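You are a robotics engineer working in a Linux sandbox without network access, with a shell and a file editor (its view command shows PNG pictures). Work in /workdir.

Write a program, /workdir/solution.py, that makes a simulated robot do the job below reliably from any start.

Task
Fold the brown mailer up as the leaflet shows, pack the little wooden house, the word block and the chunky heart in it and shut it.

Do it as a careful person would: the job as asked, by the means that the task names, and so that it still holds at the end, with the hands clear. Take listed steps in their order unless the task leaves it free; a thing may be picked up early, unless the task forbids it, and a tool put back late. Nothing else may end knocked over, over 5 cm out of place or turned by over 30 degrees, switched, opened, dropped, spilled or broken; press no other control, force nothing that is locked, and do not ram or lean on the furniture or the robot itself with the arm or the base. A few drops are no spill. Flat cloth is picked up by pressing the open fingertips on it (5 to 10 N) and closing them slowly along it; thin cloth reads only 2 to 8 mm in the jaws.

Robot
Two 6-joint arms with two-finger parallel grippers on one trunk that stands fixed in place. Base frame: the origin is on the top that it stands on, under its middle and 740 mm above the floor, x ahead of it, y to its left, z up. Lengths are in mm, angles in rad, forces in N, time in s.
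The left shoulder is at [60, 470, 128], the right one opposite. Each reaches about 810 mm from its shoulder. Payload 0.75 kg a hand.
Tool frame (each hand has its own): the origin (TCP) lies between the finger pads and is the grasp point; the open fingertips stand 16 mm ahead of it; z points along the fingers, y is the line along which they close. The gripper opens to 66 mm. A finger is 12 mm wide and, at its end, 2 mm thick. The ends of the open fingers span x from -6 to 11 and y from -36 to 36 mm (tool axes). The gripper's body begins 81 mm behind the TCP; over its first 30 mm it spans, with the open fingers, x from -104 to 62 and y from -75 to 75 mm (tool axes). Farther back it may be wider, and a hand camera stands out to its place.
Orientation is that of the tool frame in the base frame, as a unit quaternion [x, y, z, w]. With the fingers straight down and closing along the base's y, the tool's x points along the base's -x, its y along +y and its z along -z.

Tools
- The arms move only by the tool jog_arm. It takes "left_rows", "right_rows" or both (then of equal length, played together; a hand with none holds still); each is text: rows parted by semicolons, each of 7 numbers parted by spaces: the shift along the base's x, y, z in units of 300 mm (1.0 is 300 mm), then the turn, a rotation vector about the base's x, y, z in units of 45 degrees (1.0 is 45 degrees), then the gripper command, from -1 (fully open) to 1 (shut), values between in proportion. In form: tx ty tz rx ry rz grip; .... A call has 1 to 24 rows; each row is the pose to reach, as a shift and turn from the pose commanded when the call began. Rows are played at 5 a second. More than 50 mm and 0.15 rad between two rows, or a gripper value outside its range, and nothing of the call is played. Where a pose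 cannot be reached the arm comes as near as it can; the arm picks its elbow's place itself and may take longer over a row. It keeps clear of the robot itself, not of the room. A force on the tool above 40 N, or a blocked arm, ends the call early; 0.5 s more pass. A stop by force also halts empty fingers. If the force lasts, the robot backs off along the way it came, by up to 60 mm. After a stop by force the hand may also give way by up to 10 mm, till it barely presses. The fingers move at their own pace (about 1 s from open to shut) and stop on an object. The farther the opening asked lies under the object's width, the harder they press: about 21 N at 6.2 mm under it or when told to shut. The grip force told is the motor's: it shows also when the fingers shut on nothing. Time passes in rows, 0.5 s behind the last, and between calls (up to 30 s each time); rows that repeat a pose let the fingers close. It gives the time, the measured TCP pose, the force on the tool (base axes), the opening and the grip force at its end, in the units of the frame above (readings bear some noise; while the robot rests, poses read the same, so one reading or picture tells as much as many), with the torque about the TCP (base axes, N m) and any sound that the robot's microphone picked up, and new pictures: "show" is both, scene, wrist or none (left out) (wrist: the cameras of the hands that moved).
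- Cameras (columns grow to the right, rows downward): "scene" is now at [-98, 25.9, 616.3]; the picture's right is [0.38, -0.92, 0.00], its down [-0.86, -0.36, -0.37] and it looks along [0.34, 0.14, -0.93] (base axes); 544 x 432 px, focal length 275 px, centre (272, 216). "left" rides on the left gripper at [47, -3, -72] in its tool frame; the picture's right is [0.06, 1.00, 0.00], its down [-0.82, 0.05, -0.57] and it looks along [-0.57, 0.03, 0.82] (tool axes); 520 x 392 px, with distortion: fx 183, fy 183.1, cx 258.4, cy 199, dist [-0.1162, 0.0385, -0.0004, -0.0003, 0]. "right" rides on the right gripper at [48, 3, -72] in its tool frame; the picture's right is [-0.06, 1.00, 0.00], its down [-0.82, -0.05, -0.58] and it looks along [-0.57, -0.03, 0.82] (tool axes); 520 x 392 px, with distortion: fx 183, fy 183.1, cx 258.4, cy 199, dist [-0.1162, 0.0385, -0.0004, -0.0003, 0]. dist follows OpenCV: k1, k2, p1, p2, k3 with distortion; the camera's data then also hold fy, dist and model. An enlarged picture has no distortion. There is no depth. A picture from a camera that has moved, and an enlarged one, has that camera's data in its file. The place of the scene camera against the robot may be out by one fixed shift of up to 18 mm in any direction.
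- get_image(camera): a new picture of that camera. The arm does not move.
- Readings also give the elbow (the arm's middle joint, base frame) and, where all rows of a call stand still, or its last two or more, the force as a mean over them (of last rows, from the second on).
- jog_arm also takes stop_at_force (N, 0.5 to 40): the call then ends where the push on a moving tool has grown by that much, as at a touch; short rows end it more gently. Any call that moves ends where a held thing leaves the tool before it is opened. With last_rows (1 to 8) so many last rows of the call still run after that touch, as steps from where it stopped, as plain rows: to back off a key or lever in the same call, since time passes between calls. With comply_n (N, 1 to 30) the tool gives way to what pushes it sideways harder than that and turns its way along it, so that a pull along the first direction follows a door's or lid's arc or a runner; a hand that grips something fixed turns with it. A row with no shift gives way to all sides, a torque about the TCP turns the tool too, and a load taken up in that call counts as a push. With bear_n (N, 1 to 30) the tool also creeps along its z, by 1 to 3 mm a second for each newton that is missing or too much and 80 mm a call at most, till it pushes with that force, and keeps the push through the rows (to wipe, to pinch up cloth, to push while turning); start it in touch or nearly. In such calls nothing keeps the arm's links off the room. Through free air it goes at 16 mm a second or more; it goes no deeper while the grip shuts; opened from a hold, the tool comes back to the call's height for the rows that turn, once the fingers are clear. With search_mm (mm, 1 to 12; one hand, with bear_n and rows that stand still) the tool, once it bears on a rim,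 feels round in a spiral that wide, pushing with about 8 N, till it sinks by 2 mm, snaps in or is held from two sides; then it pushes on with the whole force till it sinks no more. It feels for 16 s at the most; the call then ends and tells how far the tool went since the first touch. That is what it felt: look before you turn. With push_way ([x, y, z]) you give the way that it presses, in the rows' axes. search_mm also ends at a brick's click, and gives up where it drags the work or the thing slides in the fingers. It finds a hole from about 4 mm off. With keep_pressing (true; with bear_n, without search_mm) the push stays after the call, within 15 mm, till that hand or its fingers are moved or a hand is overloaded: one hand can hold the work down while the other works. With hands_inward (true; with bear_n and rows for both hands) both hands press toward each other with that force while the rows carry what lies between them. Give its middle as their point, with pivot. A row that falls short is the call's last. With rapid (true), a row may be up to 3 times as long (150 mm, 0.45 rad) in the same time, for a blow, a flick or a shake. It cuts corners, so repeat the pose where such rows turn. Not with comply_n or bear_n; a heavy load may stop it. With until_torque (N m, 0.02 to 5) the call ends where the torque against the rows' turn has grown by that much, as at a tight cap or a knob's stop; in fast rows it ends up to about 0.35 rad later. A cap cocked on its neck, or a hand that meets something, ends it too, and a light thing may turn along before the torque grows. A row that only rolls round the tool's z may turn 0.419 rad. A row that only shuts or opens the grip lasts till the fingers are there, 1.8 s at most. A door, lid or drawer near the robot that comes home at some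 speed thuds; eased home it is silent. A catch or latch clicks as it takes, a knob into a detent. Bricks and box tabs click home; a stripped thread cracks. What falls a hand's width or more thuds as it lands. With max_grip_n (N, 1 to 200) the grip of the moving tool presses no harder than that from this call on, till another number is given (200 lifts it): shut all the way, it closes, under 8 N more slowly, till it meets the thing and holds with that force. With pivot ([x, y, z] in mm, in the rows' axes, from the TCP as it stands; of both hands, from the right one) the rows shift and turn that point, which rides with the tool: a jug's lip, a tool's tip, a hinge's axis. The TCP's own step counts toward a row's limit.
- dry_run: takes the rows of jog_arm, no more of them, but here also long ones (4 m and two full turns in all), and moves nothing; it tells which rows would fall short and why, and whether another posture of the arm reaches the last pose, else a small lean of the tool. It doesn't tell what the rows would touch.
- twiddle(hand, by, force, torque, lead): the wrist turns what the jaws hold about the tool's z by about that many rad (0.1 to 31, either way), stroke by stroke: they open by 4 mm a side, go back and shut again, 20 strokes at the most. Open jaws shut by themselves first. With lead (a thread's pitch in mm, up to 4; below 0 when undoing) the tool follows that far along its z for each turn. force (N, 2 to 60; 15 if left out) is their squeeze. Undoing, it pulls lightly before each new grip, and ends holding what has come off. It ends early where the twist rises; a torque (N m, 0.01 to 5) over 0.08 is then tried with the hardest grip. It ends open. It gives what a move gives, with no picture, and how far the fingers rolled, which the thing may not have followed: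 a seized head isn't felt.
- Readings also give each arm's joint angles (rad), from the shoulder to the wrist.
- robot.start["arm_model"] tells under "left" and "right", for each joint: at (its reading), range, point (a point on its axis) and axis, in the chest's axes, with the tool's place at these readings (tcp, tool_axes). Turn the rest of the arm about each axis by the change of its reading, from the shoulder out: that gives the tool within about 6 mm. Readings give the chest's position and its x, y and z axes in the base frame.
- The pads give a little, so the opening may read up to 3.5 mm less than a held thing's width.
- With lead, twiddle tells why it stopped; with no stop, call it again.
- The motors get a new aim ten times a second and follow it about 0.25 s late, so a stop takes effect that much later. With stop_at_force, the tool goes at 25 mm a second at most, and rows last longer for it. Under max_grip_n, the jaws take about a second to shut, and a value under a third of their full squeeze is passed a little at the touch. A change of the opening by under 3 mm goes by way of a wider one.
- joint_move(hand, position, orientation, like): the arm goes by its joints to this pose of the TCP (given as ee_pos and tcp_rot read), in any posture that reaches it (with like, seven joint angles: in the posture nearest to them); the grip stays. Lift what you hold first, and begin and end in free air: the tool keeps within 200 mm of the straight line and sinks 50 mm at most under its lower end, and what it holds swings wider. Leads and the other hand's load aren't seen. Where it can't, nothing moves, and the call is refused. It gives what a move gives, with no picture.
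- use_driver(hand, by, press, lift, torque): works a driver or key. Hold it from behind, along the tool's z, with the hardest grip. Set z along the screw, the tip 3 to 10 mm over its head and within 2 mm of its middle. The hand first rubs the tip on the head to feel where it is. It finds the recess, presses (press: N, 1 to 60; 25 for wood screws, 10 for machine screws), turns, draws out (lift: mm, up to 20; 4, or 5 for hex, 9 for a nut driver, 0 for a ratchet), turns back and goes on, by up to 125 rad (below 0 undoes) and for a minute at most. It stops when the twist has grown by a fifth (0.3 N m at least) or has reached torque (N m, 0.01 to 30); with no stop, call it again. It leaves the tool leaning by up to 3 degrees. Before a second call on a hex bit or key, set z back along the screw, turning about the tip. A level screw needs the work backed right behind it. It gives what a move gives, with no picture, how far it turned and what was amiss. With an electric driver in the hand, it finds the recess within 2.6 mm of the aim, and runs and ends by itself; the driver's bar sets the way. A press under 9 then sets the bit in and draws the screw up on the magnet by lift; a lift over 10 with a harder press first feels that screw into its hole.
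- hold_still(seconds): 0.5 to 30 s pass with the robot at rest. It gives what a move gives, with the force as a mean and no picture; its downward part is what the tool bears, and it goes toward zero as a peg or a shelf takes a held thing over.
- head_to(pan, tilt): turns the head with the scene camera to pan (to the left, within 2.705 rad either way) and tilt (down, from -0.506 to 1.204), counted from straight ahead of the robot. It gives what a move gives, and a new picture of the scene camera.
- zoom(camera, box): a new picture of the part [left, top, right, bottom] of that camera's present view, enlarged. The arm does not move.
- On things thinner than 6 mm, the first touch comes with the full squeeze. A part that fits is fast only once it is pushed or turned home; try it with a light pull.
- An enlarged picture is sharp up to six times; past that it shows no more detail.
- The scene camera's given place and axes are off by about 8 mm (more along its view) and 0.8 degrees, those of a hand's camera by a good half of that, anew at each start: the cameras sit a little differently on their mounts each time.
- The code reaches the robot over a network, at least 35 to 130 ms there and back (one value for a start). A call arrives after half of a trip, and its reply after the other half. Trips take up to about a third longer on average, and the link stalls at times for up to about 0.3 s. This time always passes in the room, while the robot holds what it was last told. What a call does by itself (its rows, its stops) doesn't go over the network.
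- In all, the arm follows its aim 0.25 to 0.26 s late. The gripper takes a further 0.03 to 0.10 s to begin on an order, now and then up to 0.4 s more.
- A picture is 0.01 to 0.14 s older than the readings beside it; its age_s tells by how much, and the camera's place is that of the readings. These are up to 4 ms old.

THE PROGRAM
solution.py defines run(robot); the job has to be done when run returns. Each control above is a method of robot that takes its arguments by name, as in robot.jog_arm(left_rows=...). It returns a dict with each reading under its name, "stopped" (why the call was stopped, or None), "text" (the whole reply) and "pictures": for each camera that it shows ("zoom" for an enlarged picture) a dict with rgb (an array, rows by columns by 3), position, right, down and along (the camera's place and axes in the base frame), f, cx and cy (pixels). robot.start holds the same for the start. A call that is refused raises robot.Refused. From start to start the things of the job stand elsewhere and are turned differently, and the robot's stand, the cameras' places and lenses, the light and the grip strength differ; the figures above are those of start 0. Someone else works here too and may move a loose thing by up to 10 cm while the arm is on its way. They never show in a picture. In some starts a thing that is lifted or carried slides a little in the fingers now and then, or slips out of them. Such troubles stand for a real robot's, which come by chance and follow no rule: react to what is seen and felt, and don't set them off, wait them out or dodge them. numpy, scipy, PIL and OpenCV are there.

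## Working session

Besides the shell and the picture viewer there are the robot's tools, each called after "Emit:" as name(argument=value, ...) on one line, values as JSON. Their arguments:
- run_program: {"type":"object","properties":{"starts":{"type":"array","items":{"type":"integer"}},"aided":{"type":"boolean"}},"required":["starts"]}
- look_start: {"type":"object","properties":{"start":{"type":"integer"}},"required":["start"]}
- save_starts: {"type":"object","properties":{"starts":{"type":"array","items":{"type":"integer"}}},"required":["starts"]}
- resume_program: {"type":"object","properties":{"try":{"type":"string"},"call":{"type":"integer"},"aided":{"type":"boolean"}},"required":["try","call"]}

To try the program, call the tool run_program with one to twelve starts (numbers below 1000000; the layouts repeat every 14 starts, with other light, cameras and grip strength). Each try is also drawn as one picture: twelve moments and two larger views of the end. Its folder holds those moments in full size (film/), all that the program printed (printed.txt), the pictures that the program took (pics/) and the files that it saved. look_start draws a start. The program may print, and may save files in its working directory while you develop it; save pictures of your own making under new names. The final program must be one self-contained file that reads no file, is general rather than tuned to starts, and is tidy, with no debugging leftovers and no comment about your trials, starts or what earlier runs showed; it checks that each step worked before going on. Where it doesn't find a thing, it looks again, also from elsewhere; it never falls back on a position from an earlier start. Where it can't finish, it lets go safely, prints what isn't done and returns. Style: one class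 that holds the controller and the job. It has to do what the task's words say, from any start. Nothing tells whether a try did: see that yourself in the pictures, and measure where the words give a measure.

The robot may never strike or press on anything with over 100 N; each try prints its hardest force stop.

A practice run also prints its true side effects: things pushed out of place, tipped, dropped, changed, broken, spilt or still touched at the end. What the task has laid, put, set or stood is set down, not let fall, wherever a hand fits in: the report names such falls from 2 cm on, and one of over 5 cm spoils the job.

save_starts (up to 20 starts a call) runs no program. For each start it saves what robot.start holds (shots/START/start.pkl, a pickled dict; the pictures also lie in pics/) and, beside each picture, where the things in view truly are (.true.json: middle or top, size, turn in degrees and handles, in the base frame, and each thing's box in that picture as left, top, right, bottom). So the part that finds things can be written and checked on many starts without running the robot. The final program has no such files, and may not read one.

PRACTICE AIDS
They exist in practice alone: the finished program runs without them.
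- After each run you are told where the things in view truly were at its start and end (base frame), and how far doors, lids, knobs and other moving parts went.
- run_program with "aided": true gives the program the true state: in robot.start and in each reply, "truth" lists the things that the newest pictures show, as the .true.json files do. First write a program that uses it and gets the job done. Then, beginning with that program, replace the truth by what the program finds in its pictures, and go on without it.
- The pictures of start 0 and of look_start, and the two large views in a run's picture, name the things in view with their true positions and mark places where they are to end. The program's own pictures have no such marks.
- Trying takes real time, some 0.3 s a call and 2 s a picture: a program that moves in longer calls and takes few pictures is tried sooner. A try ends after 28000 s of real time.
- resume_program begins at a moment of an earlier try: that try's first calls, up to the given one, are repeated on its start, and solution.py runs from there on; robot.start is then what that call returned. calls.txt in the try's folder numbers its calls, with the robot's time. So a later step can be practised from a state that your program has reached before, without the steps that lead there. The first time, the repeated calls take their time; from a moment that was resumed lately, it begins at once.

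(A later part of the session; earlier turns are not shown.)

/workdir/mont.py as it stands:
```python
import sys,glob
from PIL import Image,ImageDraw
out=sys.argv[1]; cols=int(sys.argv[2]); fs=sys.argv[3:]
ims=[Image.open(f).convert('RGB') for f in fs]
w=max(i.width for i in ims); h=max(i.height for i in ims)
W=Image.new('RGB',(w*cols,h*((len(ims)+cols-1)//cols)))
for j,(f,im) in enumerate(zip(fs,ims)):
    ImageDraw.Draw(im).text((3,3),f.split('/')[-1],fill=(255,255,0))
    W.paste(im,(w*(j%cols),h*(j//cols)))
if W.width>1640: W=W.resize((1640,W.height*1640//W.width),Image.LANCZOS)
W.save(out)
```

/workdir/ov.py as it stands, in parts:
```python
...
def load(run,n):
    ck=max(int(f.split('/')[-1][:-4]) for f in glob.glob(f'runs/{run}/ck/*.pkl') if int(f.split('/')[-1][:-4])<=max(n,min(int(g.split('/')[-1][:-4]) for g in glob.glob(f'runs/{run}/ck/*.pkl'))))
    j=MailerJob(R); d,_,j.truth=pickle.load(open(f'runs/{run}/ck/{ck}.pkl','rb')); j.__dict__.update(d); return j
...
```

```bash
cd /workdir; cat src/p4.py src/p5.py
```

```text
    # The lid

    def crease_tuck(self, hand, angle=111):
        """Pinches a corner of the tuck flap and turns it over, with the lid held upright by it."""
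        side, helper = self.side_of(hand), self.other(hand)
        lid, now = self.angles['lid'], self.angles['tuck']
        paths = []
        for slant, lean in ((50, 0), (62, 0), (50, -15), (62, -15), (40, -20)):
            pointing = -vec(side * math.sin(math.radians(slant)), math.cos(math.radians(slant)), 0)
            grasp = tool(vec(side * 47, 235, CARD / 2), pointing, UP)
            poses = [self.frames({'lid': a, 'tuck': b})['tuck'] @ grasp for a, b in np.linspace((lid, now), (lean, angle), 9)]
            paths.append([poses[0] @ rigid((0, 0, -50))] + poses)
        self.hold_side(helper)
        path = self.easiest(hand, *paths)
        self.take_hold(hand, path)
        self.move(hand, path[2:], step=6, free=False)
        self.dwell()
        self.move(hand, path[-2:5:-1], step=6, free=False)
        self.angles['tuck'] = 62
        self.let_go(hand)
        self.release_side(helper)

    def fold_wing(self, hand, angle=155):
        """One finger sweeps a wing round, the other backs the lid."""
        side, helper = self.side_of(hand), self.other(hand)
        name, frame = ('wing', side), self.frames()['lid']
        now, inward = self.angles[name], frame[:3, 2]
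        arc = [(now, 34, 24), *((a, np.interp(a, (20, 70), (34, 37)), 1) for a in np.linspace(now, angle, 12))]
        tips = [self.on_panel(name, a, reach, 163, off) for a, reach, off in arc]
        openings = [max(0, (tip - frame[:3, 3]) @ inward + np.interp(a, (100, 130), (5, 0))) for tip, (a, _, _) in zip(tips, arc)]
        ways = [frame[:3, :3] @ vec(-side * math.cos(pitch), -math.sin(pitch), 0) for pitch in np.radians((15, 28, 40))]
        path = self.easiest(hand, *([tool(tip - inward * opening / 2, way, inward) for tip, opening in zip(tips, openings)]
                                    for way in ways), angles={name: 90})
        self.hold_side(helper)
        self.arrive(hand, path, openings[0])
        self.work(hand, path[1:], openings[1:])
        self.dwell()
        back = [i for i, (a, _, _) in enumerate(arc) if a > 75][-2::-1]
        self.work(hand, [path[i] for i in back], [openings[i] for i in back])
        self.move(hand, shifted(self.goal(hand), self.way(side * 25, 0, 0)), free=False)
        self.angles[name] = 92
        self.leave(hand)
        self.release_side(helper)

    @staticmethod
    def touching(point, inward, way, closing):
        """The pose in which the nearest corner of the shut fingertips meets a face at this point."""
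        pose = tool(point, way, closing)
        return shifted(pose, -inward * (np.abs(inward @ pose[:3, :2]) @ (5, 2)))

    def hold_side(self, hand, along=15, force=24, beside=None):
        """Presses on the top of a side wall, clear of the lid."""
        side = self.side_of(hand)
        paths = [[tool(self.at(side * 86, along, 68), self.lean(side, yaw, 40), UP)] for yaw in (20, 0, -20, -35)]
        self.arrive(hand, self.easiest(hand, *paths, beside=beside), 0)
        self.press(hand, force, 8, self.way(-side * force / 8, 0, 0))

    def release_side(self, hand):
        self.bear({hand: np.zeros(3)})
        self.move(hand, shifted(self.goal(hand), self.way(self.side_of(hand) * 15, 0, 20)), free=False)
        self.leave(hand)

    def press_lid(self, hand):
        """A fingertip presses the lid home, with its flaps already inside."""
        side, now = self.side_of(hand), self.angles['lid']
        stages = [(now, 22), *((a, 0) for a in np.linspace(now, 181 - self.angles[BACK_WALL], 3))]
        frames = [self.frames({'lid': lid})['lid'] @ rigid((-side * 30, 192, -off)) for lid, off in stages]
        paths = [[self.touching(frame[:3, 3], frame[:3, 2], way, np.cross(frame[:3, 2], way) if across else frame[:3, 2]) for frame in frames]
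                 for way in (self.lean(side, 0, 62), self.lean(side, 10, 70), self.lean(side, -10, 50)) for across in (True, False)]
        path = self.easiest(hand, *paths, angles=[{'lid': lid} for lid, _ in stages])
        self.arrive(hand, path, 0)
        self.move(hand, path[1:], step=4, free=False)
        self.bear({hand: -UP * 8})
        self.dwell()
        self.move(hand, shifted(self.goal(hand), UP * 30), free=False)
        self.angles.update({'lid': 180 - self.angles[BACK_WALL], 'tuck': 90})
        self.leave(hand)

    def tuck_in(self, hand):
        """One finger brings the lid down, while the other turns the tuck flap in behind the front wall."""
        side, helper, slant = self.side_of(hand), self.other(hand), self.angles[BACK_WALL] - 90
        lid, tuck = self.angles['lid'] + slant, self.angles['tuck']
        stages = [*((a, tuck, 32, 44) for a in np.linspace(lid, max(lid, 34), 4)), (38, 85, 34, 45), (42, 100, 35, 45),
                  (47, 113, 35, 45), (54, 114, 35, 45), (61, 112, 35, 45), (68, 108, 30, 45), (74, 102, 21, 45), (80, 92, 11, 45)]
        shapes = [{'lid': lid - slant, 'tuck': tuck} for lid, tuck, _, _ in stages]
        pairs = [(apply(frames['tuck'], (-side * 35, 210.8 + ahead, 0)), apply(frames['lid'], (-side * 35, 210.8 - behind, 0)))
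                 for frames, (_, _, ahead, behind) in zip(map(self.frames, shapes), stages)]
        openings = [min(JAW, np.linalg.norm(front - rear)) for front, rear in pairs]
        paths = []
        for leans in ((40, 20), (50, 35), (30, 5), (55, 50)):
            path = []
            for (front, rear), lean in zip(pairs, np.radians(np.linspace(*leans, len(pairs)))):
                way = unit(np.cross(self.way(1, 0, 0), front - rear)) * math.cos(lean) - self.way(side, 0, 0) * math.sin(lean)
                path.append(tool((front + rear) / 2 - way * 5 * math.tan(lean), way, front - rear))
            paths.append([path[0] @ rigid((0, 0, -40))] + path)
        self.hold_side(helper, 10)
        path = self.easiest(hand, *paths, angles=shapes[:1] + shapes)
        self.arrive(hand, path, JAW)
        for pose, opening in zip(path[1:], openings):
            self.move(hand, pose, step=4, openings=[opening])
            self.settle(hand, 2)
        self.move(hand, shifted(self.goal(hand), UP * 30), free=False, openings=[JAW])
        self.angles.update({'lid': 80, 'tuck': 97})
        self.leave(hand)
        self.release_side(helper)

    # Packing

    def searches(self):
        """Pictures in which to search for the things, each with a point to search round and how far."""
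        middle = self.at(0, 0, CARD + THING_HEIGHT)
        for point, reach in ((middle, 80), (self.tray_middle, 150), (middle, 200), (vec(150, 0, 18), 450)):
            yield self.scene_shot(point, reach + 25), point, reach
        for hand in self.hands_from_tray():
            for point in (middle, vec(120, HANDS[hand] * 230, 18), vec(280, HANDS[hand] * 230, 18)):
                yield self.overview(hand, point), point, 200

    def find_things(self):
        """The poses of the things' tops."""
        best = {name: (0, None) for name in THINGS}
        for count, (shot, point, reach) in enumerate(self.searches()):
            for name, found in best.items():
                if found[0] < 0.75:
                    best[name] = max(found, self.locate(shot, name, point, reach), key=lambda choice: choice[0])
            missing = [name for name, (score, _) in best.items() if score < (LIKENESS if count else 0.75)]
            if not missing:
                return {name: pose for name, (_, pose) in best.items()}
        raise Failed(f'the {missing[0]} was not found')

    def footprint(self, name, pose):
        """A thing's outline in the mailer's frame."""
        return apply(np.linalg.inv(self.place) @ pose, np.insert(THINGS[name]['outline'], 2, 0, 1))[:, :2]

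    @staticmethod
    def free_slot(name, others):
        """The place near a thing's own in which it has most room."""
        outline = THINGS[name]['outline']
        x, y = outline.max(0)
        slots = np.array(list(itertools.product(np.arange(x - 67, 67.1 - x), np.arange(y - 35, 42.1 - y))))
        points = np.array(list(itertools.product(np.linspace(-x, x, 7), np.linspace(-y, y, 7)))) + slots[:, None]
        room = np.min([np.full(len(slots), 9), *(outside(convex(other), points).min(1) for other in others)], 0)
        return slots[np.argmin(np.linalg.norm(slots - THINGS[name]['slot'], axis=1) - 3 * room)]

    def packing_paths(self, hand, name, pose, slot):
        """Ways for the hand to go above a thing, on to it and with it to its slot. Also the thing's pose in the hand."""
        side, pitch = self.side_of(hand), math.radians(np.interp(slot[1], (-13, 13), (13, 25.5)))
        grip = tool(vec(0, 0, -9), vec(0, math.sin(pitch), -math.cos(pitch)), vec(1, 0, 0))
        roll = math.radians(np.interp(abs(slot[0]) + THINGS[name]['outline'][:, 0].max(), (54, 66), (0, 12)))
        x, y, _ = apply(np.linalg.inv(self.place), pose[:3, 3])
        height = 50 if side * x > 150 else 85
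        inside = [self.place @ rigid((side * 150, slot[1], z)) for z in (height, 85)]
        inside += [self.place @ rigid((*slot, z), (0, -np.sign(slot[0]) * roll, 0)) for z in (85, CARD + THING_HEIGHT)]
        paths = []
        for spot, half in itertools.product(((max(abs(x), 250), y), (300, -40), (220, -90)), (0, np.pi)):
            start, spot = pose @ turn(UP, half), self.at(side * spot[0], spot[1], height)
            change = (heading(self.place) - heading(start) + np.pi) % (2 * np.pi) - np.pi
            for way in [change] + [change - math.copysign(2 * np.pi, change)] * (abs(change) > 2.2):
                carry = [shifted(start, UP * (height - start[2, 3]))]
                carry += [rigid(spot, UP * (heading(start) + way * t)) for t in np.linspace(0, 1, 5)]
                for above in (start @ tool(UP * 65, -UP, vec(1, 0, 0)), start @ grip @ rigid((0, 0, -80))):
                    paths.append([above] + [place @ grip for place in (start, *carry, *inside)])
        return paths, np.linalg.inv(grip)

    def pack(self, name, pose, slot):
        """Takes a thing from where it lies and sets it down in the mailer."""
        hand = min(HANDS, key=lambda h: np.linalg.norm(pose[:3, 3] - self.model[h]['point'][0]))
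        size = 2 * THINGS[name]['outline'][:, 0].max()
        for _ in range(4):
            paths, held = self.packing_paths(hand, name, pose, slot)
            path = self.easiest(hand, *paths, either_finger=False)
            if hand in self.busy and np.abs(self.posture(hand, path)[1] - self.wanted[hand]).max() < 0.8:
                self.move(hand, path[0])
            else:
                if hand in self.busy:
                    self.leave(hand)
                self.arrive(hand, path, size + 14)
            before, (score, pose) = pose, self.locate(self.hand_shot(hand), name, pose[:3, 3], 110)
            if score < LIKENESS - 0.07:
                raise Failed(f'the {name} is gone from where it lay')
            if np.linalg.norm(pose[:3, 3] - before[:3, 3]) < 8 and abs(between(before, pose)[5]) < 0.3:
                break
        path[1:3] = [pose @ np.linalg.inv(before) @ step for step in path[1:3]]
        self.move(hand, path[1] @ rigid((0, 0, -22)))
        self.settle(hand)
        self.move(hand, path[1], step=6)
        self.pinch[hand] = (size + 10, 65)
        self.grip(hand, 0)
        self.check_grip(hand, name)
        try:
            self.set_down(hand, name, path[2:], held)
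        except Failed:
            if self.width(hand) > size - 7:
                passed = np.argmin([distance(self.pose(hand), step) for step in path[2:-1]])
                self.move(hand, path[2 + passed:0:-1], free=False)
            raise
        self.squeeze(hand, size + 5, size - 3)
        del self.pinch[hand]
        self.leave_mailer(hand)

    def leave_mailer(self, hand):
        """Lifts a hand out of the mailer and away from the lid, and parks it."""
        self.trail[hand] = []
        above = shifted(self.goal(hand), UP * (78 - self.goal(hand)[2, 3]))
        self.move(hand, [above, shifted(above, self.way(0, -25, 15))], step=8, free=False)
        self.leave(hand)

    def check_grip(self, hand, name):
        if not -7 < self.width(hand) - 2 * THINGS[name]['outline'][:, 0].max() < 5:
            raise Failed(f'the {name} does not sit between the fingers')

    def set_down(self, hand, name, path, held):
        """Carries a thing to the mailer's side, sees how it sits in the fingers and where the mailer is, and lowers it in."""
        self.move(hand, path[:-2])
        self.check_grip(hand, name)
        place = self.place
        self.look()
        if self.apart(place, self.place) > 30:
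            raise Failed('the mailer has been moved')
        shot = self.hand_shot(hand)
        expected = self.pose(hand) @ held
        score, seen = self.locate(shot, name, expected[:3, 3], 16, held=True)
        slid = self.way(0, 1, 0) * (self.way(0, 1, 0) @ (seen - expected)[:3, 3]) * (score > LIKENESS - 0.15)
        *_, side, above, down = (shifted(self.place @ np.linalg.inv(place) @ pose, -slid) for pose in path)
        self.move(hand, [side, above])
        self.settle(hand)
        self.check_grip(hand, name)
        self.move(hand, shifted(down, UP * 18), step=8)
        self.settle(hand)
        self.move(hand, shifted(down, -UP * 1.5), step=3, free=False, push=-UP * 2)

    def slide(self, name, pose, slot):
        """Presses the shut fingertips on a thing in the mailer and draws it to its slot, while the other hand holds the mailer."""
        x, y, _ = apply(np.linalg.inv(self.place), pose[:3, 3])
        hand = max(HANDS, key=lambda h: -self.side_of(h) * x)
        helper, top = self.other(hand), CARD + THING_HEIGHT
        points = [(x, y, 80), (x, y, top + 8), (*slot, top)]
        ways = [self.way(np.interp(x, (-60, -45, 45, 60), (-0.2, 0, 0, 0.2)), lean, -1) for lean in (0.3, 0.45, 0.15)]
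        path = self.easiest(hand, *([tool(self.at(*point), way, self.way(1, 0, 0)) for point in points] for way in ways))
        with contextlib.suppress(Failed):
            self.hold_side(helper, 10, 12, beside=path)
        self.arrive(hand, path, 0)
        self.move(hand, path[1], step=10)
        self.settle(hand)
        self.press(hand, 4, 8)
        self.move(hand, shifted(path[2], UP * (self.goal(hand) - path[2])[2, 3]), step=4, free=False, push=-UP * 4)
        self.leave_mailer(hand)
        if helper in self.busy:
            self.release_side(helper)

    def lies_well(self, name, outlines):
        """Whether a thing is clear of the flaps that are to come in, and of the room that the others still need."""
        low, high = outlines[name].min(0), outlines[name].max(0)
        own = THINGS[name]['slot'][0] + THINGS[name]['outline'][:, 0].max() * vec(-1, 1)
        at_home = low[0] > own[0] - 8 and high[0] < own[1] + 8
        return max(-low[0], high[0]) < 74.5 and low[1] > -42 and (at_home or len(outlines) == len(THINGS))

    def pack_things(self):
        """Packs until every thing is seen to lie well in the mailer."""
        while True:
            self.look()
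            poses = self.find_things()
            outlines = {name: self.footprint(name, pose) for name, pose in poses.items() if self.ground(pose[:3, 3]) == CARD}
            tasks = [(self.slide, name) for name in outlines if not self.lies_well(name, outlines) and self.tries['slide', name] < 3]
            tasks += [(self.pack, name) for name in THINGS if name not in outlines]
            if not tasks:
                return
            step, name = tasks[0]
            if self.tries[step.__name__, name] == 6:
                raise Failed(f'the {name} could not be packed')
            self.tries[step.__name__, name] += 1
            self.attempt(step, name, poses[name], self.free_slot(name, [outlines[other] for other in outlines if other != name]))
```

```bash
cd /workdir; cat src/p6.py src/dev.py src/x.py; cat ed.py mk.sh lg.sh
```

```text
    # The job

    def withdraw(self):
        """Frees the hands from whatever they were at, the last to come first, and parks them."""
        for hand in self.busy[::-1]:
            for tried in range(4):
                if hand in self.busy:
                    if tried:
                        self.trail[hand] = [(self.goal(hand) @ rigid((0, 0, -30)), self.opening[hand])]
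                    with contextlib.suppress(Failed):
                        (self.let_go if hand in self.pinch else self.retrace)(hand)

    def attempt(self, step, *arguments):
        try:
            step(*arguments)
        except Failed as reason:
            print(f'{step.__name__} broke off: {reason}')
            self.withdraw()

    def leans_out(self, wall, step):
        """Whether a wall has yet to be pushed over. Once it has stood upright, a pinch sets it so again."""
        return self.angles[wall] < 70 or self.highest[wall] < 87 - 3 * self.tries[step]

    def box_steps(self):
        """What is left of the box, in the leaflet's order: the step, the hands for its tries, and how far it may bend creases."""
        angles, (near, far) = self.angles, self.hands_from_tray()
        either = (far, far, near, far, near)
        eared = {end: max(angles['ear', side, end] for side in SIDES) > 30 for end in (FRONT, BACK)}
        closer = sorted(HANDS, key=lambda hand: np.linalg.norm(self.at(0, -200, 0) - self.model[hand]['point'][1]))
        if angles[FRONT_WALL] < 8:
            yield self.scoop_front, (closer[0], *closer) * 4, {FRONT_WALL: 28}
        if self.leans_out(FRONT_WALL, 'bend_front') and not eared[FRONT]:
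            yield self.bend_front, (closer[0], *closer) * 2, {FRONT_WALL: 112}
        if angles[BACK_WALL] < 47:
            yield self.raise_back, either, {BACK_WALL: 112}
        if self.leans_out(BACK_WALL, 'bend_back') and not eared[BACK]:
            yield self.bend_back, either, {BACK_WALL: 112}
        for end, fold in ((BACK, self.fold_back_ear), (FRONT, self.fold_front_ear)):
            for hand in (near, far):
                side = self.side_of(hand)
                if angles['ear', side, end] < 68 and angles['outer', side] < 35:
                    yield fold, (hand,) * 5, {}
        for hand in (near, far):
            side = self.side_of(hand)
            if angles['outer', side] < 35:
                yield self.raise_side, (hand,) * 5, {('outer', side): 90}
            elif not self.locked(side):
                yield self.lock_side, (hand,) * 5, {('outer', side): 90}
            elif not self.tries['seat_side', hand]:
                yield self.seat_side, (hand,), {('outer', side): 90}

    def lid_steps(self):
        """What is left of shutting the lid."""
        angles, (near, far) = self.angles, self.hands_from_tray()
        either = (far, far, near, far, near)
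        shut = angles['lid'] + angles[BACK_WALL] - 90
        if shut < 65:
            if angles['tuck'] < 48:
                yield self.crease_tuck, either, {'lid': 100, 'tuck': 125}
            for hand in (far, near):
                if angles['wing', self.side_of(hand)] < 83:
                    yield self.fold_wing, (hand,) * 4, {('wing', self.side_of(hand)): 115}
            yield self.tuck_in, either, {'lid': 100, 'tuck': 125}
        elif shut < 87 or not self.tries['press_lid']:
            yield self.press_lid, either, {'lid': 100}

    def rehearse(self, place, step, *arguments):
        """How hard a step would be with the mailer at a place. A copy of the controller goes through it without the robot."""
        double = copy.deepcopy(self, {id(self.robot): None})
        double.place, double.hardest = place, 2 - self.mast_gap(place) / 15
        double.follow = double.send = double.dwell = double.park = double.leave = lambda *_: None
        double.joints, double.route = double.wanted.get, lambda hand, near: near
        with contextlib.suppress(Failed):
            getattr(double, step.__name__)(*arguments)
        return double.hardest

    def ablest(self, place, step, hands, *arguments):
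        """The first of the hands for which a step is easy, or else the one for which it is least hard, and how hard it is."""
        costs = {}
        for hand in dict.fromkeys(hands):
            if min(costs.values(), default=np.inf) > EASY:
                costs[hand] = self.rehearse(place, step, hand, *arguments)
        return min(costs.items(), key=lambda choice: choice[1])

    def stations(self):
        """Places at which the mailer might be worked on, the likeliest first."""
        usual, seen = self.usual_place(), []
        if self.angles[FRONT_WALL] < 60:
            usual = vec(*self.place[:2, 3], math.degrees(heading(self.place)))
            yield self.place
        offsets = itertools.product((0, 30, -50, -100), range(-120, 121, 40), (0, 20, -20))
        for offset in sorted(offsets, key=lambda offset: np.linalg.norm(np.divide(offset, (60, 50, 12)))):
            place = self.good_place(usual + offset)
            for choice in (self.place, place) if self.apart(self.place, place) < 28 else (place,):
                if all(self.apart(choice, other) > 15 for other in seen):
                    seen.append(choice)
                    yield choice

    def arrange(self, step, hands, places):
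        """What to do for a step: the step itself with one of the hands, or first a move to a place where it is easier."""
        best, least = (step, hands[0]), np.inf
        move = self.drag_blank if self.angles[FRONT_WALL] < 60 else self.move_mailer
        for rank, place in enumerate(places):
            hand, cost = self.ablest(place, step, hands)
            choice = (step, hand)
            if place is not self.place and cost < least:
                hand, effort = self.ablest(self.place, move, self.hands_from_tray()[::-1], place)
                choice, cost = (move, hand, place), max(cost, effort - 0.3)
            if cost + rank / 100 < least:
                best, least = choice, cost + rank / 100
            if least < EASY + rank / 100:
                break
        return best

    def work_through(self, steps):
        """Does the first step that is left and looks at what came of it, until none is left."""
        moves = 0
        while (task := next(steps(), None)):
            step, hands, changed = task
            key = step.__name__ if len(set(hands)) > 1 else (step.__name__, hands[0])
            before = (self.place, dict(self.angles))
            if self.tries[key] == len(hands):
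                raise Failed(f'{step.__name__} did not succeed')
            places = self.stations() if moves < 4 and self.angles['lid'] < 20 else [self.place]
            action = self.arrange(step, hands[self.tries[key]:], places)
            self.attempt(*action)
            if action[0] == step:
                self.tries[key] += 1
                moves = 0
            else:
                moves, changed = moves + 1, {FRONT_WALL: 112} if self.angles[FRONT_WALL] > 60 else {}
            self.look(changed, before)
            self.highest |= self.angles

    def run(self):
        stages = {'find the mailer': self.calibrate, 'find the tray': lambda: self.survey(self.corrected(('scene', self.view, self.view))),
                  'fold the box': lambda: self.work_through(self.box_steps), 'pack the things': self.pack_things,
                  'shut the lid': lambda: self.work_through(self.lid_steps)}
        for done, stage in enumerate(stages.values()):
            try:
                stage()
            except (Failed, self.robot.Refused) as reason:
                self.withdraw()
                print(f'Stopped, as {reason}. Not done: {", ".join(list(stages)[done:])}.')
                return
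        print('The mailer is folded, packed and shut.')

import pickle, os
np.set_printoptions(precision=1, suppress=True, linewidth=220)
NAMES={'front wall':('wall',-1),'back wall':('wall',1),'lid':'lid','tuck flap':'tuck'}
for _n,_s in (('left',-1),('right',1)):
    NAMES.update({f'{_n} outer wall':('outer',_s),f'{_n} wall top':('top',_s),f'{_n} inner wall':('inner',_s),f'{_n} front ear':('ear',_s,-1),f'{_n} back ear':('ear',_s,1),f'{_n} lid wing':('wing',_s)})
def short(n):
    if isinstance(n,str): return n
    if n[0]=='wall': return 'FW' if n[1]<0 else 'BW'
    return n[0][0]+('+' if n[1]>0 else '-')+('' if len(n)<3 else 'f' if n[2]<0 else 'b')
import time
def L(*a): print(*a,file=open('log.txt','a'))
def fmt(A,lim=2.5): return ' '.join(f'{short(k)}={v:.0f}' for k,v in sorted(A.items(),key=lambda kv:short(kv[0])) if abs(v)>lim)
class Proxy:
    def __init__(s,r): s._r=r; s.n=0; s.start=r.start; s.Refused=r.Refused; s.truth={}; s.fresh=[]; s.take(r.start)
    def take(s,rep):
        if rep.get('truth'):
            new=[t['name'].replace('brown mailer ','') for t in rep['truth']]; s.fresh=s.fresh+new
            s.truth.update(zip(new,rep['truth']))
    def __getattr__(s,k):
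        def f(**kw):
            s.n+=1
            try: rep=getattr(s._r,k)(**kw)
            except s.Refused as e: L('   REFUSED',s.n,k,str(e)[:300]); raise
            open('replies.txt','a').write(f'--- {s.n} {k} {kw}\n'+rep['text']+'\n')
            if rep.get('pictures'): s.take(rep)
            for l in rep['text'].split('\n'):
                if not l.startswith(('stops so far','clock','left_','right_','chest','head pan','left joints allow','right joints allow')) and k in('jog_arm','joint_move','hold_still'): L('   >>',s.n,l[:150])
            return rep
        return f
class Dev(MailerJob):
    log=[]; gauge=None; only=(); verbose=1; last={}
    def __init__(s,robot):
        s.robot=Proxy(robot); s.t0=time.time()
        if 'scene' in robot.start.get('pictures',{}) and robot.start['clock']<1: super().__init__(s.robot)
    def save(s,tag=None):
        os.makedirs('ck',exist_ok=True)
        pickle.dump(({k:v for k,v in s.__dict__.items() if k not in('robot','log','t0','verbose')},s.robot.n,s.robot.truth),open(f'ck/{tag or s.robot.n}.pkl','wb'))
    def load(s,path):
        d,s.robot.n,s.robot.truth=pickle.load(open(f'/workdir/runs/{path}.pkl','rb')); s.__dict__.update(d)
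    def true_place(s):
        T=s.robot.truth; t=T['brown mailer']; yaw=np.radians(t['yaw']); P=rigid((*t['centre'][:2],0),UP*yaw)
        W={'front wall':(0,-52.5),'back wall':(0,52.5),'left outer wall':(-90.7,0),'right outer wall':(90.7,0)}
        ks=[k for k in W if k in s.robot.fresh]
        if len(ks)>1:
            a=np.array([W[k] for k in ks]+[(0,0)]); b=np.array([T[k]['pivot'][:2] for k in ks]+[t['centre'][:2]])
            r=least_squares(lambda x:np.r_[(a@rigid(rotvec=UP*x[2])[:2,:2].T+x[:2]-b).ravel(),(x[2]-yaw)*57],[*t['centre'][:2],yaw]).x
            P=rigid((r[0],r[1],0),UP*r[2])
        return P
    def true_angles(s): return {NAMES[k]:t['now'] for k,t in s.robot.truth.items() if k in NAMES and k in s.robot.fresh}
    def calibrate(s):
        super().calibrate()
        if s.robot.truth: s.gauge=s.place@np.linalg.inv(s.true_place()); e=between(s.true_place(),s.place); L('gauge',e[:3],np.degrees(e[5]).round(1))
    def adjust(s,m): r=super().adjust(m); L('adjust',len(m),round(r,2)); return r
    def scene_shot(s,*a):
        s.robot.fresh=[]; s.shot=super().scene_shot(*a); return s.shot
    def peek(s,tag=''):
        if s.gauge is None: return
        s.scene_shot(s.at(0,25,50),195); e=between(s.place,s.gauge@s.true_place()); t=s.robot.truth['brown mailer']
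        A={k:v for k,v in s.true_angles().items() if abs(v-s.last.get(k,0))>2.5}
        L(f"   #{s.robot.n} {tag}: moved {(s.place[:3,:3].T@e[:3])[:2]} {np.degrees(e[5]):.1f}"+(f" tilt{t['tilt']}" if t['tilt'] else ''),fmt(A,-1))
    def dwell(s,*a):
        super().dwell(*a)
        if s.verbose: s.peek('dwell')
    def arrive(s,hand,*a):
        super().arrive(hand,*a)
        if s.verbose>1: s.peek('arrived'); s.show(hand)
    def arrange(s,step,hands,places):
        t=time.time(); s.count=0; r=super().arrange(step,hands,places)
        if s.count>3: L(f'   arranged {step.__name__}: {s.count} rehearsals {time.time()-t:.0f}s',r[0].__name__,r[1],*[(p[:2,3].round(),round(np.degrees(heading(p)))) for p in r[2:]])
        return r
    def rehearse(s,*a): s.count+=1; return super().rehearse(*a)
    def easiest(s,hand,*paths,**k):
        if s.robot is None: return super().easiest(hand,*paths,**k)
        try: p=super().easiest(hand,*paths,**k)
        except Failed:
            L('   unreachable',hand,[(round(min(9,s.posture(hand,[x@turn(UP,h) for x in p])[0]),1),round(s.clearance(hand,[x@turn(UP,h) for x in p],k.get('angles')))) for p in paths[:4] for h in (0,np.pi)]); raise
        a,b=s.posture(hand,p)[0],s.clearance(hand,p[:k.get('until')],k.get('angles'),k.get('beside'))
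        if a>0.95 or b<4: L(f'   tight {hand} {a:.1f}/{b:.0f}')
        return p
    def look(s,changed={},before=None):
        guess=(s.place.copy(),dict(s.angles)); t=time.time(); share=-1
        try: share=super().look(changed,before); return share
        finally:
            line=f"  #{s.robot.n} SEEN {share:.2f} {time.time()-t:.0f}s {s.place[:2,3].round()} {np.degrees(heading(s.place)):.0f} "+fmt({k:v for k,v in s.angles.items() if abs(v-(before or guess)[1][k])>2.5 or k in changed},-1); P=A=None
            if s.gauge is not None:
                P=s.gauge@s.true_place(); A=s.true_angles(); e=between(P,s.place); s.last={**s.last,**A}
                line+=f" | ERR {e[:2].round()} {np.degrees(e[5]):.0f} "+fmt({k:s.angles[k]-v for k,v in A.items() if short(k)[0] not in 'ti' or k=='tuck' or abs(s.angles[k]-v)>15},3.5)+''.join(f' {short(k)}:{v:.0f}' for k,v in A.items() if short(k)[:2] in('t+','t-') and ('outer',k[1]) in changed)
            L(line); cam=dict(s.corrected(s.shot)); s.log.append((s.robot.n,cam,P,A,guess,before,changed)); s.save()
    def attempt(s,step,*a):
        L(f"{step.__name__} {a[0]} #{s.robot.n} t={s.reply['clock']:.0f} real={time.time()-s.t0:.0f}")
        def wrapped(*a):
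            try: step(*a)
            except Failed as e: L('   FAILED',s.robot.n,str(e)[:100]); s.peek('failed'); s.show(*s.busy); raise
        wrapped.__name__=step.__name__
        super().attempt(wrapped,*a)
    def locate(s,shot,name,middle,reach,**k):
        sc,p=super().locate(shot,name,middle,reach,**k); t=s.robot.truth.get(name)
        if sc>0.55 and reach!=150 or shot[0]!='scene': L('   locate',name[-5:],reach,round(sc,2),(p[:3,3] if reach!=80 else apply(np.linalg.inv(s.place),p[:3,3])).round(),round(np.degrees(heading(p))),'' if t is None or s.gauge is None else f"err {(p[:3,3]-UP*8-apply(s.gauge,t['centre'])).round()} tilt{t.get('tilt')}")
        return sc,p
    def show(s,*hands):
        for h in hands:
            I=np.linalg.inv(s.place); e=between(s.goal(h),s.pose(h))
            L(f'    {h[0]} tip',apply(I,s.pose(h)[:3,3]),'err',I[:3,:3]@e[:3],'F',I[:3,:3]@s.force(h),'w',s.width(h),'q',np.degrees(s.joints(h)).round().astype(int))
def run(robot):
    j=Dev(robot)
    try: experiment(j)
    except Failed as e: print('FAILED',e); L('FAILED',e); j.peek('failed'); j.show(*HANDS)
    finally:
        L(f"end #{j.robot.n} t={j.reply['clock']:.0f} real={time.time()-j.t0:.0f}")
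        if j.log: pickle.dump(j.log,open('log.pkl','wb'))
BW,FW=('wall',1),('wall',-1)

def experiment(j):
    j.run()
def sub(f,a,b):
    f='/workdir/src/'+f; s=open(f).read(); assert s.count(a)==1,(f,a,s.count(a)); open(f,'w').write(s.replace(a,b))

def cut(f,a,b,new):
    s=open('/workdir/src/'+f).read(); i=s.index(a); k=s.index(b,i) if b else len(s); open('/workdir/src/'+f,'w').write(s[:i]+new+s[k:])
#!/bin/bash
cd /workdir; cat src/p0.py src/p1.py src/p2.py src/p2b.py src/p2c.py src/p3.py src/p4.py src/p5.py src/p6.py src/dev.py src/x.py > solution.py; python3 -c "import solution"
#!/bin/bash
# lg.sh RUN from-pattern [n]
cut -c1-190 runs/$1/log.txt | sed 's/(the readings.*//' | grep -v FAILED | awk -v p="$2" '$0~p{f=1} f' | head -${3:-40}
```

```bash
cd /workdir; ls runs | tail -15; ls shots | head -30 | tr '\n' ' '; for s in 28 31 32 33 34 35 36 37 38 39 40 41; do echo "== $s: $(grep -E '^(scoop_front|drag_blank)|SEEN' runs/061_start$s/log.txt | awk '/^scoop|^drag/{printf "%s:%s ", substr($1,1,5),substr($2,1,1); f=1; next} f{match($0,/FW=[-0-9]+/); printf "%s; ", substr($0,RSTART,RLENGTH); f=0}')"; done; grep -h -i click runs/061_start28/replies.txt | head -3; python3 - <<'E'
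import json,glob
for k in range(14):
    for f in glob.glob(f'/workdir/shots/{k}/pics/000_scene.true.json'):
        T=json.load(open(f)); T=T if isinstance(T,list) else T.get('things',T)
        print(k,[(t['name'][:8],[round(c) for c in t.get('centre',t.get('top',[]))],t.get('yaw'),t.get('size')) for t in T if 'leaf' in t['name'] or t['name']=='brown mailer' or 'tray' in t['name']])
E
```

```text
059_start26
059_start27
060_start10
061_start28
061_start31
061_start32
061_start33
061_start34
061_start35
061_start36
061_start37
061_start38
061_start39
061_start40
061_start41
0 1 10 11 12 13 2 3 4 5 6 7 8 9 == 28: scoop:r FW=16; 
== 31: scoop:r FW=-0; scoop:r FW=-0; scoop:l FW=17; 
== 32: scoop:r FW=6; scoop:r FW=22; 
== 33: scoop:r FW=-0; scoop:r FW=1; scoop:l FW=0; scoop:r FW=13; 
== 34: scoop:r FW=0; scoop:r FW=0; scoop:r FW=1; scoop:l FW=1; scoop:r FW=2; scoop:l FW=1; scoop:r FW=1; scoop:r FW=1; scoop:r FW=1; scoop:l FW=1; scoop:r FW=1; scoop:l FW=1; 
== 35: scoop:r FW=13; 
== 36: scoop:r FW=-0; drag_:r ; drag_:r ; scoop:r FW=2; scoop:l FW=18; 
== 37: scoop:l FW=14; 
== 38: drag_:l ; drag_:l ; drag_:l ; drag_:l ; scoop:l FW=0; drag_:l ; drag_:l ; drag_:l ; drag_:l ; scoop:l FW=7; drag_:l ; drag_:l ; drag_:l ; drag_:l ; scoop:r FW=1; drag_:l FW=6; drag_:l ; drag_:l ; drag_:l ; scoop:l FW=0; drag_:l FW=16; drag_:l FW=0; drag_:l FW=16; drag_:l FW=-0; scoop:l FW=0; drag_:l ; drag_:l ; drag_:l FW=17; drag_:l ; 
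== 39: scoop:r FW=3; scoop:r FW=25; 
== 40: scoop:r FW=1; scoop:r FW=15; 
== 41: scoop:l FW=10; 
heard: click, click
heard: click, click
0 [('brown ma', [147, -43, 2], 81.0, [181.0, 105.0, 3.0]), ('order tr', [105, 301, 8], -84.0, [150.0, 260.0, 16.0])]
1 [('brown ma', [250, -113, 2], 86.0, [181.0, 105.0, 3.0]), ('order tr', [217, 333, 8], -87.0, [150.0, 260.0, 16.0])]
2 [('brown ma', [222, -42, 2], 91.0, [181.0, 105.0, 3.0])]
3 [('brown ma', [168, -125, 2], 101.0, [181.0, 105.0, 3.0]), ('order tr', [112, 300, 8], 75.0, [150.0, 260.0, 16.0])]
4 [('brown ma', [210, -47, 2], 83.0, [181.0, 105.0, 3.0]), ('order tr', [73, 295, 8], -98.0, [150.0, 260.0, 16.0])]
5 [('brown ma', [194, -11, 2], 60.0, [181.0, 105.0, 3.0]), ('order tr', [215, 310, 8], 95.0, [150.0, 260.0, 16.0])]
6 [('brown ma', [215, -33, 2], 95.0, [181.0, 105.0, 3.0]), ('order tr', [74, 311, 8], 90.0, [150.0, 260.0, 16.0])]
7 [('brown ma', [132, -144, 2], 78.0, [181.0, 105.0, 3.0]), ('order tr', [83, 265, 8], 112.0, [150.0, 260.0, 16.0])]
8 [('brown ma', [158, -74, 2], 67.0, [181.0, 105.0, 3.0]), ('order tr', [119, 256, 8], 89.0, [150.0, 260.0, 16.0])]
9 [('brown ma', [185, -36, 2], 124.0, [181.0, 105.0, 3.0])]
10 [('brown ma', [109, 121, 2], -86.0, [181.0, 105.0, 3.0]), ('mailer l', [497, 102, 133], -86.0, [420.0, 193.0, 265.0])]
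11 [('brown ma', [200, -116, 2], 66.0, [181.0, 105.0, 3.0])]
12 [('brown ma', [171, -74, 2], 107.0, [181.0, 105.0, 3.0])]
13 [('brown ma', [145, -62, 2], 108.0, [181.0, 105.0, 3.0])]
```

```bash
cd /workdir; python3 mont.py v/a.png 2 shots/6/pics/000_scene.png shots/10/pics/000_scene.png runs/061_start34/film/$(ls runs/061_start34/film | tail -1) runs/061_start38/film/$(ls runs/061_start38/film | head -1); ls runs/061_start34/film; cat rs.py
```

```text
00_0s.png
01_29s.png
02_52s.png
03_80s.png
04_108s.png
05_140s.png
06_177s.png
07_224s.png
08_287s.png
09_361s.png
10_447s.png
11_545s.png
"""rs.py RUN a b: tips and forces of both hands in the mailer's frame"""
import sys,ast
from ov import *
np.set_printoptions(precision=1,suppress=True,linewidth=200)
run,a,b=sys.argv[1],int(sys.argv[2]),int(sys.argv[3])
j=load(run,a); Rp=replies(run); I=np.linalg.inv(j.place)
for n in range(a,b+1):
    if 'left_ee_pos' not in Rp.get(n,{}): continue
    j.reply=Rp[n]; head=Rp[n]['head']
    print(n,head.split(' ')[1][:6],''.join(h[0] for h in HANDS if h+'_rows' in head),head.count(';')+1,' | '.join(f"{h[0]} {apply(I,j.pose(h)[:3,3])} F{I[:3,:3]@j.force(h)} w{j.width(h)}" for h in HANDS if j.pose(h)[2,3]<150), Rp[n].get('stop',''))
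```

View /workdir/v/a.png

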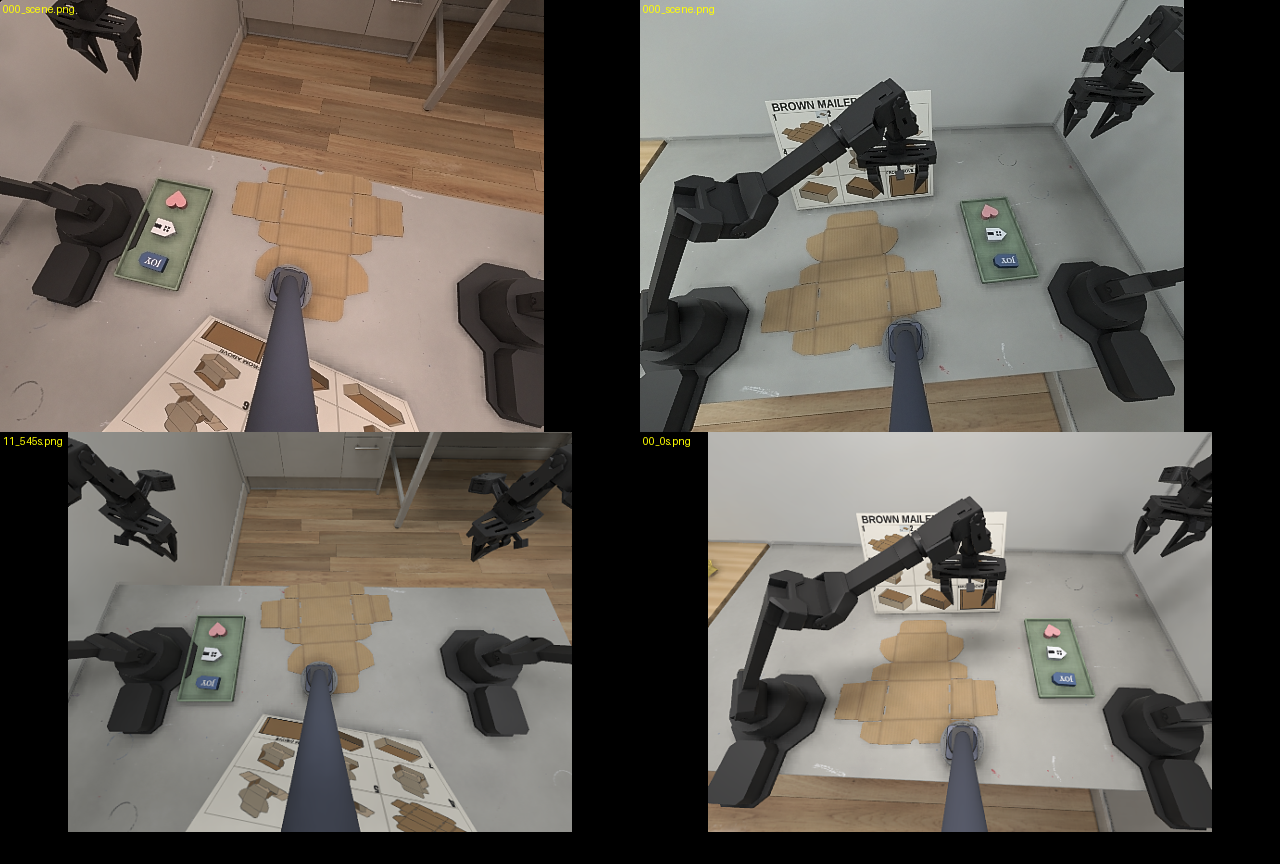

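```bash
cd /workdir; for s in 31 39 40 32; do echo == $s; ./lg.sh 061_start$s scoop_front 12 | grep -v "^   >>.*out of reach" | cut -c1-150 | awk '/^bend_front/{exit} {print}'; done
```

```text
== 31
scoop_front right #54 t=80 real=65
   #67 dwell: moved [ 3.9 -1.1] 2.2 
  #75 SEEN 0.91 2s [ 164. -123.] 103 FW=-0 | ERR [-0.  0.] -0 
scoop_front right #75 t=126 real=109
   #87 dwell: moved [2.3 4.4] 1.3 
  #95 SEEN 0.92 1s [ 163. -118.] 103 FW=-0 | ERR [-0.  0.] -0 
scoop_front left #95 t=165 real=145
   #109 dwell: moved [-1.1  2.7] 1.6 FW=44
  #119 SEEN 0.91 2s [ 165. -122.] 104 FW=17 | ERR [ 1. -0.] -0 
== 39
scoop_front right #54 t=81 real=69
   #69 dwell: moved [7.2 7.4] -2.5 FW=3
  #77 SEEN 0.98 2s [ 206. -109.] 62 FW=3 | ERR [-0.  0.] 0 
scoop_front right #77 t=123 real=105
   #94 dwell: moved [ 6.2 -5. ] -1.0 FW=52
  #102 SEEN 0.93 2s [ 216. -103.] 62 FW=25 e+f=5 | ERR [-0. -0.] -0 e+f=4
== 40
scoop_front right #54 t=79 real=69
   #65 failed: moved [-0.1  1.1] 0.6 
    l tip [ 23.5 -12.4   2.4] err [0. 0. 0.] F [ 4.   5.7 28. ] w 0.0 q [ 77  31  86   1  48 -83]
    r tip [ 47.3 -91.1  11.6] err [0. 0. 0.] F [  3.  -16.4   0.3] w 37.6 q [ 60  58  41  21 105 -51]
  #74 SEEN 0.83 2s [174. -69.] 108 FW=1 | ERR [-0.  0.] -0 
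scoop_front right #74 t=118 real=109
   #88 dwell: moved [0.6 8.8] 3.4 FW=38
  #98 SEEN 0.85 1s [168. -69.] 111 FW=15 | ERR [-0.  0.] 0 
== 32
scoop_front right #57 t=89 real=77
   #75 dwell: moved [3.9 9.7] -1.6 FW=6
  #83 SEEN 0.98 2s [195. -41.] 81 FW=6 w-=4 | ERR [-1.  0.] -0 
scoop_front right #83 t=135 real=114
   #97 dwell: moved [ 1.8 -2.1] -0.3 FW=48
  #105 SEEN 0.96 2s [203. -37.] 82 FW=22 | ERR [-0.  0.] -0 
```

```bash
cd /workdir; python3 rs.py 061_start31 57 67 | cut -c1-170; echo; python3 rs.py 061_start31 78 87| cut -c1-170; echo;  python3 rs.py 061_start32 65 75| cut -c1-170; echo; python3 rs.py 061_start39 62 69| cut -c1-170
```

```text
57 jog_ar l 1 l [ 18.2 -11.5  10.1] F[ 3.1 -0.3  1.8] w0.2 
58 jog_ar l 4 l [ 18.2 -13.1   2.8] F[ 0.5 -0.3  5.7] w0.2 
59 jog_ar l 3 l [ 18.9 -13.1   2.3] F[-9.8  0.6 13.7] w0.2 
60 jog_ar r 12 l [ 20.  -13.4   2.4] F[-7.1  0.8 13.2] w0.2 | r [-73.5 -98.8 109.6] F[-2.7  4.9 -1. ] w36.0 
61 jog_ar r 8 l [ 20.1 -13.4   2.5] F[-7.6  1.3 13.1] w0.2 | r [  37.1 -102.9   19.6] F[-6.3  6.3  1. ] w36.0 
62 jog_ar r 3 l [ 20.2 -13.4   2.4] F[-7.3  1.1 13.5] w0.2 | r [  38.4 -104.9   11.3] F[ 4.4 -9.8 14. ] w34.9 
63 jog_ar r 3 l [ 20.3 -13.5   2.4] F[-7.3  0.4 13.4] w0.2 | r [  37.7 -102.7   13. ] F[  8.2 -16.4   1.3] w37.0 
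64 jog_ar lr 5 l [ 24.5 -21.8   2.8] F[-0.6  6.   9.1] w0.2 | r [ 40.  -98.7  13.9] F[ -5.8 -10.6   0.5] w38.2 
65 jog_ar r 15 l [ 24.3 -21.7   3.2] F[-1.8 -0.1  0.9] w0.2 | r [ 37.9 -95.9  51.4] F[ 6.8 -7.8 -1. ] w36.1 
66 hold_s  1 l [ 24.3 -21.7   3.2] F[-0.7  0.7  0.1] w0.2 | r [ 37.2 -95.   51.7] F[ 5.8 -7.5 -0.9] w36.1 

78 jog_ar l 4 l [ 21.4 -11.3   6.8] F[1.2 0.4 9.4] w0.2 
79 jog_ar l 3 l [ 23.4 -11.7   6.7] F[-5.1  0.4 14. ] w0.2 
80 jog_ar r 12 l [ 23.7 -11.8   6.6] F[-8.4 -0.  14.3] w0.2 | r [ -66.5 -101.3  109.5] F[-3.2  5.3 -0.9] w36.1 
81 jog_ar r 8 l [ 23.8 -11.8   6.6] F[-8.4 -0.  14.4] w0.2 | r [  45.6 -102.4   19. ] F[-5.6  7.   1. ] w36.1 
82 jog_ar r 3 l [ 23.8 -11.7   6.6] F[-6.6  0.1 14.2] w0.2 | r [  45.8 -102.7   12.8] F[-2.3  1.2  9.6] w35.4 
83 jog_ar r 3 l [ 23.9 -11.7   6.6] F[-6.1  0.1 14.7] w0.2 | r [ 44.7 -97.1  13.2] F[ 6.3 -9.6  1.5] w35.9 
84 jog_ar lr 5 l [ 27.2 -15.9   6.9] F[-4.4  9.3 15.4] w0.2 | r [ 48.  -88.8  13.7] F[  1.2 -16.9   2.3] w37.8 
85 jog_ar r 15 l [ 28.4 -18.4   6.6] F[-2.4  8.8 16.4] w0.2 | r [ 46.5 -71.6  42.1] F[  3.7 -11.1  -2.8] w35.5 
86 hold_s  1 l [ 28.5 -18.7   6.6] F[-2.1  9.3 15.8] w0.2 | r [ 46.6 -70.9  43.1] F[  3.3 -10.3  -2. ] w35.2 

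65 jog_ar r 10 l [-15.9 -21.    2.7] F[-4.  -0.3 10.4] w0.1 | r [ -24.2 -111.9  132.6] F[-7.5  6.9 -1.3] w36.2 
66 jog_ar r 6 l [-15.8 -21.    2.7] F[-3.5 -1.8 10.5] w0.1 | r [ -24.7 -111.7   20.3] F[ 2.1 -0.6  2. ] w36.2 
67 jog_ar r 1 l [-15.8 -21.    2.7] F[-3.8 -1.6  9.3] w0.1 | r [ -24.8 -111.9   17.2] F[-4.5  2.9  2. ] w36.2 
68 jog_ar r 1 l [-15.8 -21.    2.7] F[-2.9 -0.5  9.8] w0.1 | r [ -25.5 -112.7   16.5] F[-1.7  0.8 -0.8] w36.2 
69 jog_ar r 1 l [-15.8 -21.    2.7] F[-2.9 -1.6  9.3] w0.1 | r [ -25.1 -113.4   16.5] F[ 5.  -4.8 -1.2] w36.2 
70 jog_ar r 3 l [-15.7 -20.9   2.7] F[-4.5 -1.6 10.7] w0.1 | r [ -25.  -114.7   12. ] F[ 0.7 -2.7  8. ] w35.6 
71 jog_ar r 3 l [-15.7 -20.9   2.7] F[-3.5 -2.2 10.5] w0.1 | r [ -24.3 -106.9   12.7] F[ 8.4 -7.8 -1.1] w36.0 
72 jog_ar lr 5 l [-12.8 -23.8   2.9] F[ 6.7 11.3 25.6] w0.1 | r [-22.1 -97.6  14.1] F[  2.1 -18.    1.6] w37.1 
73 jog_ar r 15 l [-10.1 -29.1   2.7] F[-3.1  5.6 13.6] w0.1 | r [-19.7 -72.3  45.4] F[ 7.9 -5.1 -2.4] w35.9 
74 hold_s  1 l [-10.  -29.4   2.7] F[-2.2  5.2 13. ] w0.1 | r [-19.8 -72.   46. ] F[ 7.4 -4.3 -2.2] w35.9 

62 jog_ar r 9 l [-15.3 -19.9   1.7] F[-9.7 -7.8 10.2] w0.2 | r [ -27.3 -113.8  129.6] F[-5.8  3.  -1. ] w35.8 
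63 jog_ar r 6 l [-15.2 -19.9   1.5] F[-8.6 -6.6 11.9] w0.2 | r [ -27.4 -111.9   18.3] F[ 1.6 -1.2  2. ] w35.8 
64 jog_ar r 3 l [-15.2 -19.8   1.5] F[-9.  -7.1 11.4] w0.2 | r [ -26.8 -112.2   12.3] F[-2.  -2.5 13.7] w34.6 
65 jog_ar r 3 l [-15.1 -19.8   1.5] F[-9.7 -8.8 12.4] w0.2 | r [ -26.6 -105.    13.1] F[ 5.2 -7.   2.7] w36.0 
66 jog_ar lr 5 l [-11.8 -21.4   2. ] F[-6.3  5.4 14.7] w0.2 | r [-25.6 -96.1  14.9] F[  1.1 -15.7   8.8] w38.1 
67 jog_ar r 15 l [ -5.3 -28.2   1.6] F[-5.5  3.  12.9] w0.2 | r [-26.  -75.   48.4] F[ 6.4 -3.3 -2. ] w36.1 
68 hold_s  1 l [ -5.2 -28.5   1.6] F[-4.4  2.9 12.7] w0.2 | r [-26.6 -74.6  48.7] F[ 5.9 -3.2 -2.1] w36.1 
```

```bash
cd /workdir; ./lg.sh 061_start36 scoop_front 16 | cut -c1-130; ./lg.sh 061_start38 'arranged' 34 | grep -v tight | cut -c1-130
```

```text
scoop_front right #54 t=82 real=66
   >> 63 stopped in row 3 (left hand): the force on the tool passed its limit at 40 N 
   #64 failed: moved [2.6 7.8] -0.9 
    l tip [ -7.7 -13.8   4. ] err [0. 0. 0.] F [-0.1 -0.2  0.8] w 0.2 q [72 33 89 31 36 30]
    r tip [-21.  -86.5  13.5] err [0. 0. 0.] F [-1.8  1.   0. ] w 36.0 q [ 46  26 104  36  71 -41]
  #73 SEEN 0.96 1s [151. -68.] 66 FW=-0 lid=3 w-=3 | ERR [-0.  0.] -0 
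   arranged scoop_front: 7 rehearsals 7s drag_blank right (array([154., -51.]), 58)
drag_blank right #73 t=116 real=99
  #83 SEEN 0.92 3s [156. -55.] 65  | ERR [-0.  0.] -0 
   arranged scoop_front: 7 rehearsals 8s drag_blank right (array([143., -61.]), 67)
drag_blank right #83 t=140 real=123
  #95 SEEN 0.94 1s [149. -60.] 65  | ERR [-0.  0.] -0 
scoop_front right #95 t=166 real=137
   #107 dwell: moved [ 2.7 11.8] -2.3 
  #115 SEEN 0.95 1s [139. -52.] 62 FW=2 | ERR [-0.  0.] -0 
scoop_front left #115 t=202 real=174
   arranged scoop_front: 138 rehearsals 78s drag_blank left (array([113., 147.]), -65)
drag_blank left #53 t=78 real=144
  #66 SEEN 0.95 3s [108. 147.] -85  | ERR [-0. -0.] 0 
   arranged scoop_front: 134 rehearsals 97s drag_blank left (array([114., 147.]), -65)
drag_blank left #66 t=126 real=268
  #77 SEEN 0.94 3s [108. 150.] -84  | ERR [-0. -0.] 0 
   arranged scoop_front: 143 rehearsals 116s drag_blank left (array([113., 148.]), -65)
drag_blank left #77 t=171 real=409
  #87 SEEN 0.93 2s [108. 151.] -83  | ERR [-0. -0.] 0 
   arranged scoop_front: 145 rehearsals 97s drag_blank left (array([113., 148.]), -65)
drag_blank left #87 t=215 real=529
  #97 SEEN 0.94 2s [108. 155.] -83  | ERR [-0. -0.] 0 
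scoop_front left #97 t=259 real=550
   >> 111 stopped in row 2 (right hand): the force on the tool passed its limit at 40 N 
   #112 failed: moved [3.4 8.7] -1.9 
    r tip [ -5.5 -18.3   5.8] err [0. 0. 0.] F [ 4.8 -1.4  5. ] w 0.0 q [ 86  43  71  11  38 -28]
    l tip [-22.  -89.3  14.2] err [0. 0. 0.] F [ 1.7 -1.1  0.2] w 35.8 q [ 121   20  115  -35   75 -127]
  #122 SEEN 0.94 1s [117. 153.] -84 FW=0 | ERR [-1. -0.] 0 
   arranged scoop_front: 77 rehearsals 36s drag_blank left (array([113., 147.]), -65)
drag_blank left #122 t=308 real=622
  #135 SEEN 0.96 2s [115. 149.] -84  | ERR [-0. -0.] 0 
   arranged scoop_front: 143 rehearsals 95s drag_blank left (array([113., 147.]), -65)
drag_blank left #135 t=354 real=746
  #147 SEEN 0.95 4s [112. 154.] -83  | ERR [-1.  0.] 0 
   arranged scoop_front: 118 rehearsals 62s drag_blank left (array([113., 148.]), -65)
drag_blank left #147 t=400 real=837
  #159 SEEN 0.95 2s [113. 149.] -82 e+f=8 | ERR [-1. -0.] -0 
   arranged scoop_front: 130 rehearsals 84s drag_blank left (array([113., 147.]), -65)
drag_blank left #159 t=445 real=949
  #172 SEEN 0.95 2s [110. 154.] -82 e+f=2 | ERR [-1. -0.] 0 
scoop_front left #172 t=492 real=972
   #187 dwell: moved [3.  0.1] -1.2 FW=4
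  #196 SEEN 0.95 2s [108. 150.] -83 FW=7 | ERR [-0. -0.] 0 
   arranged scoop_front: 159 rehearsals 160s drag_blank left (array([113., 148.]), -65)
```

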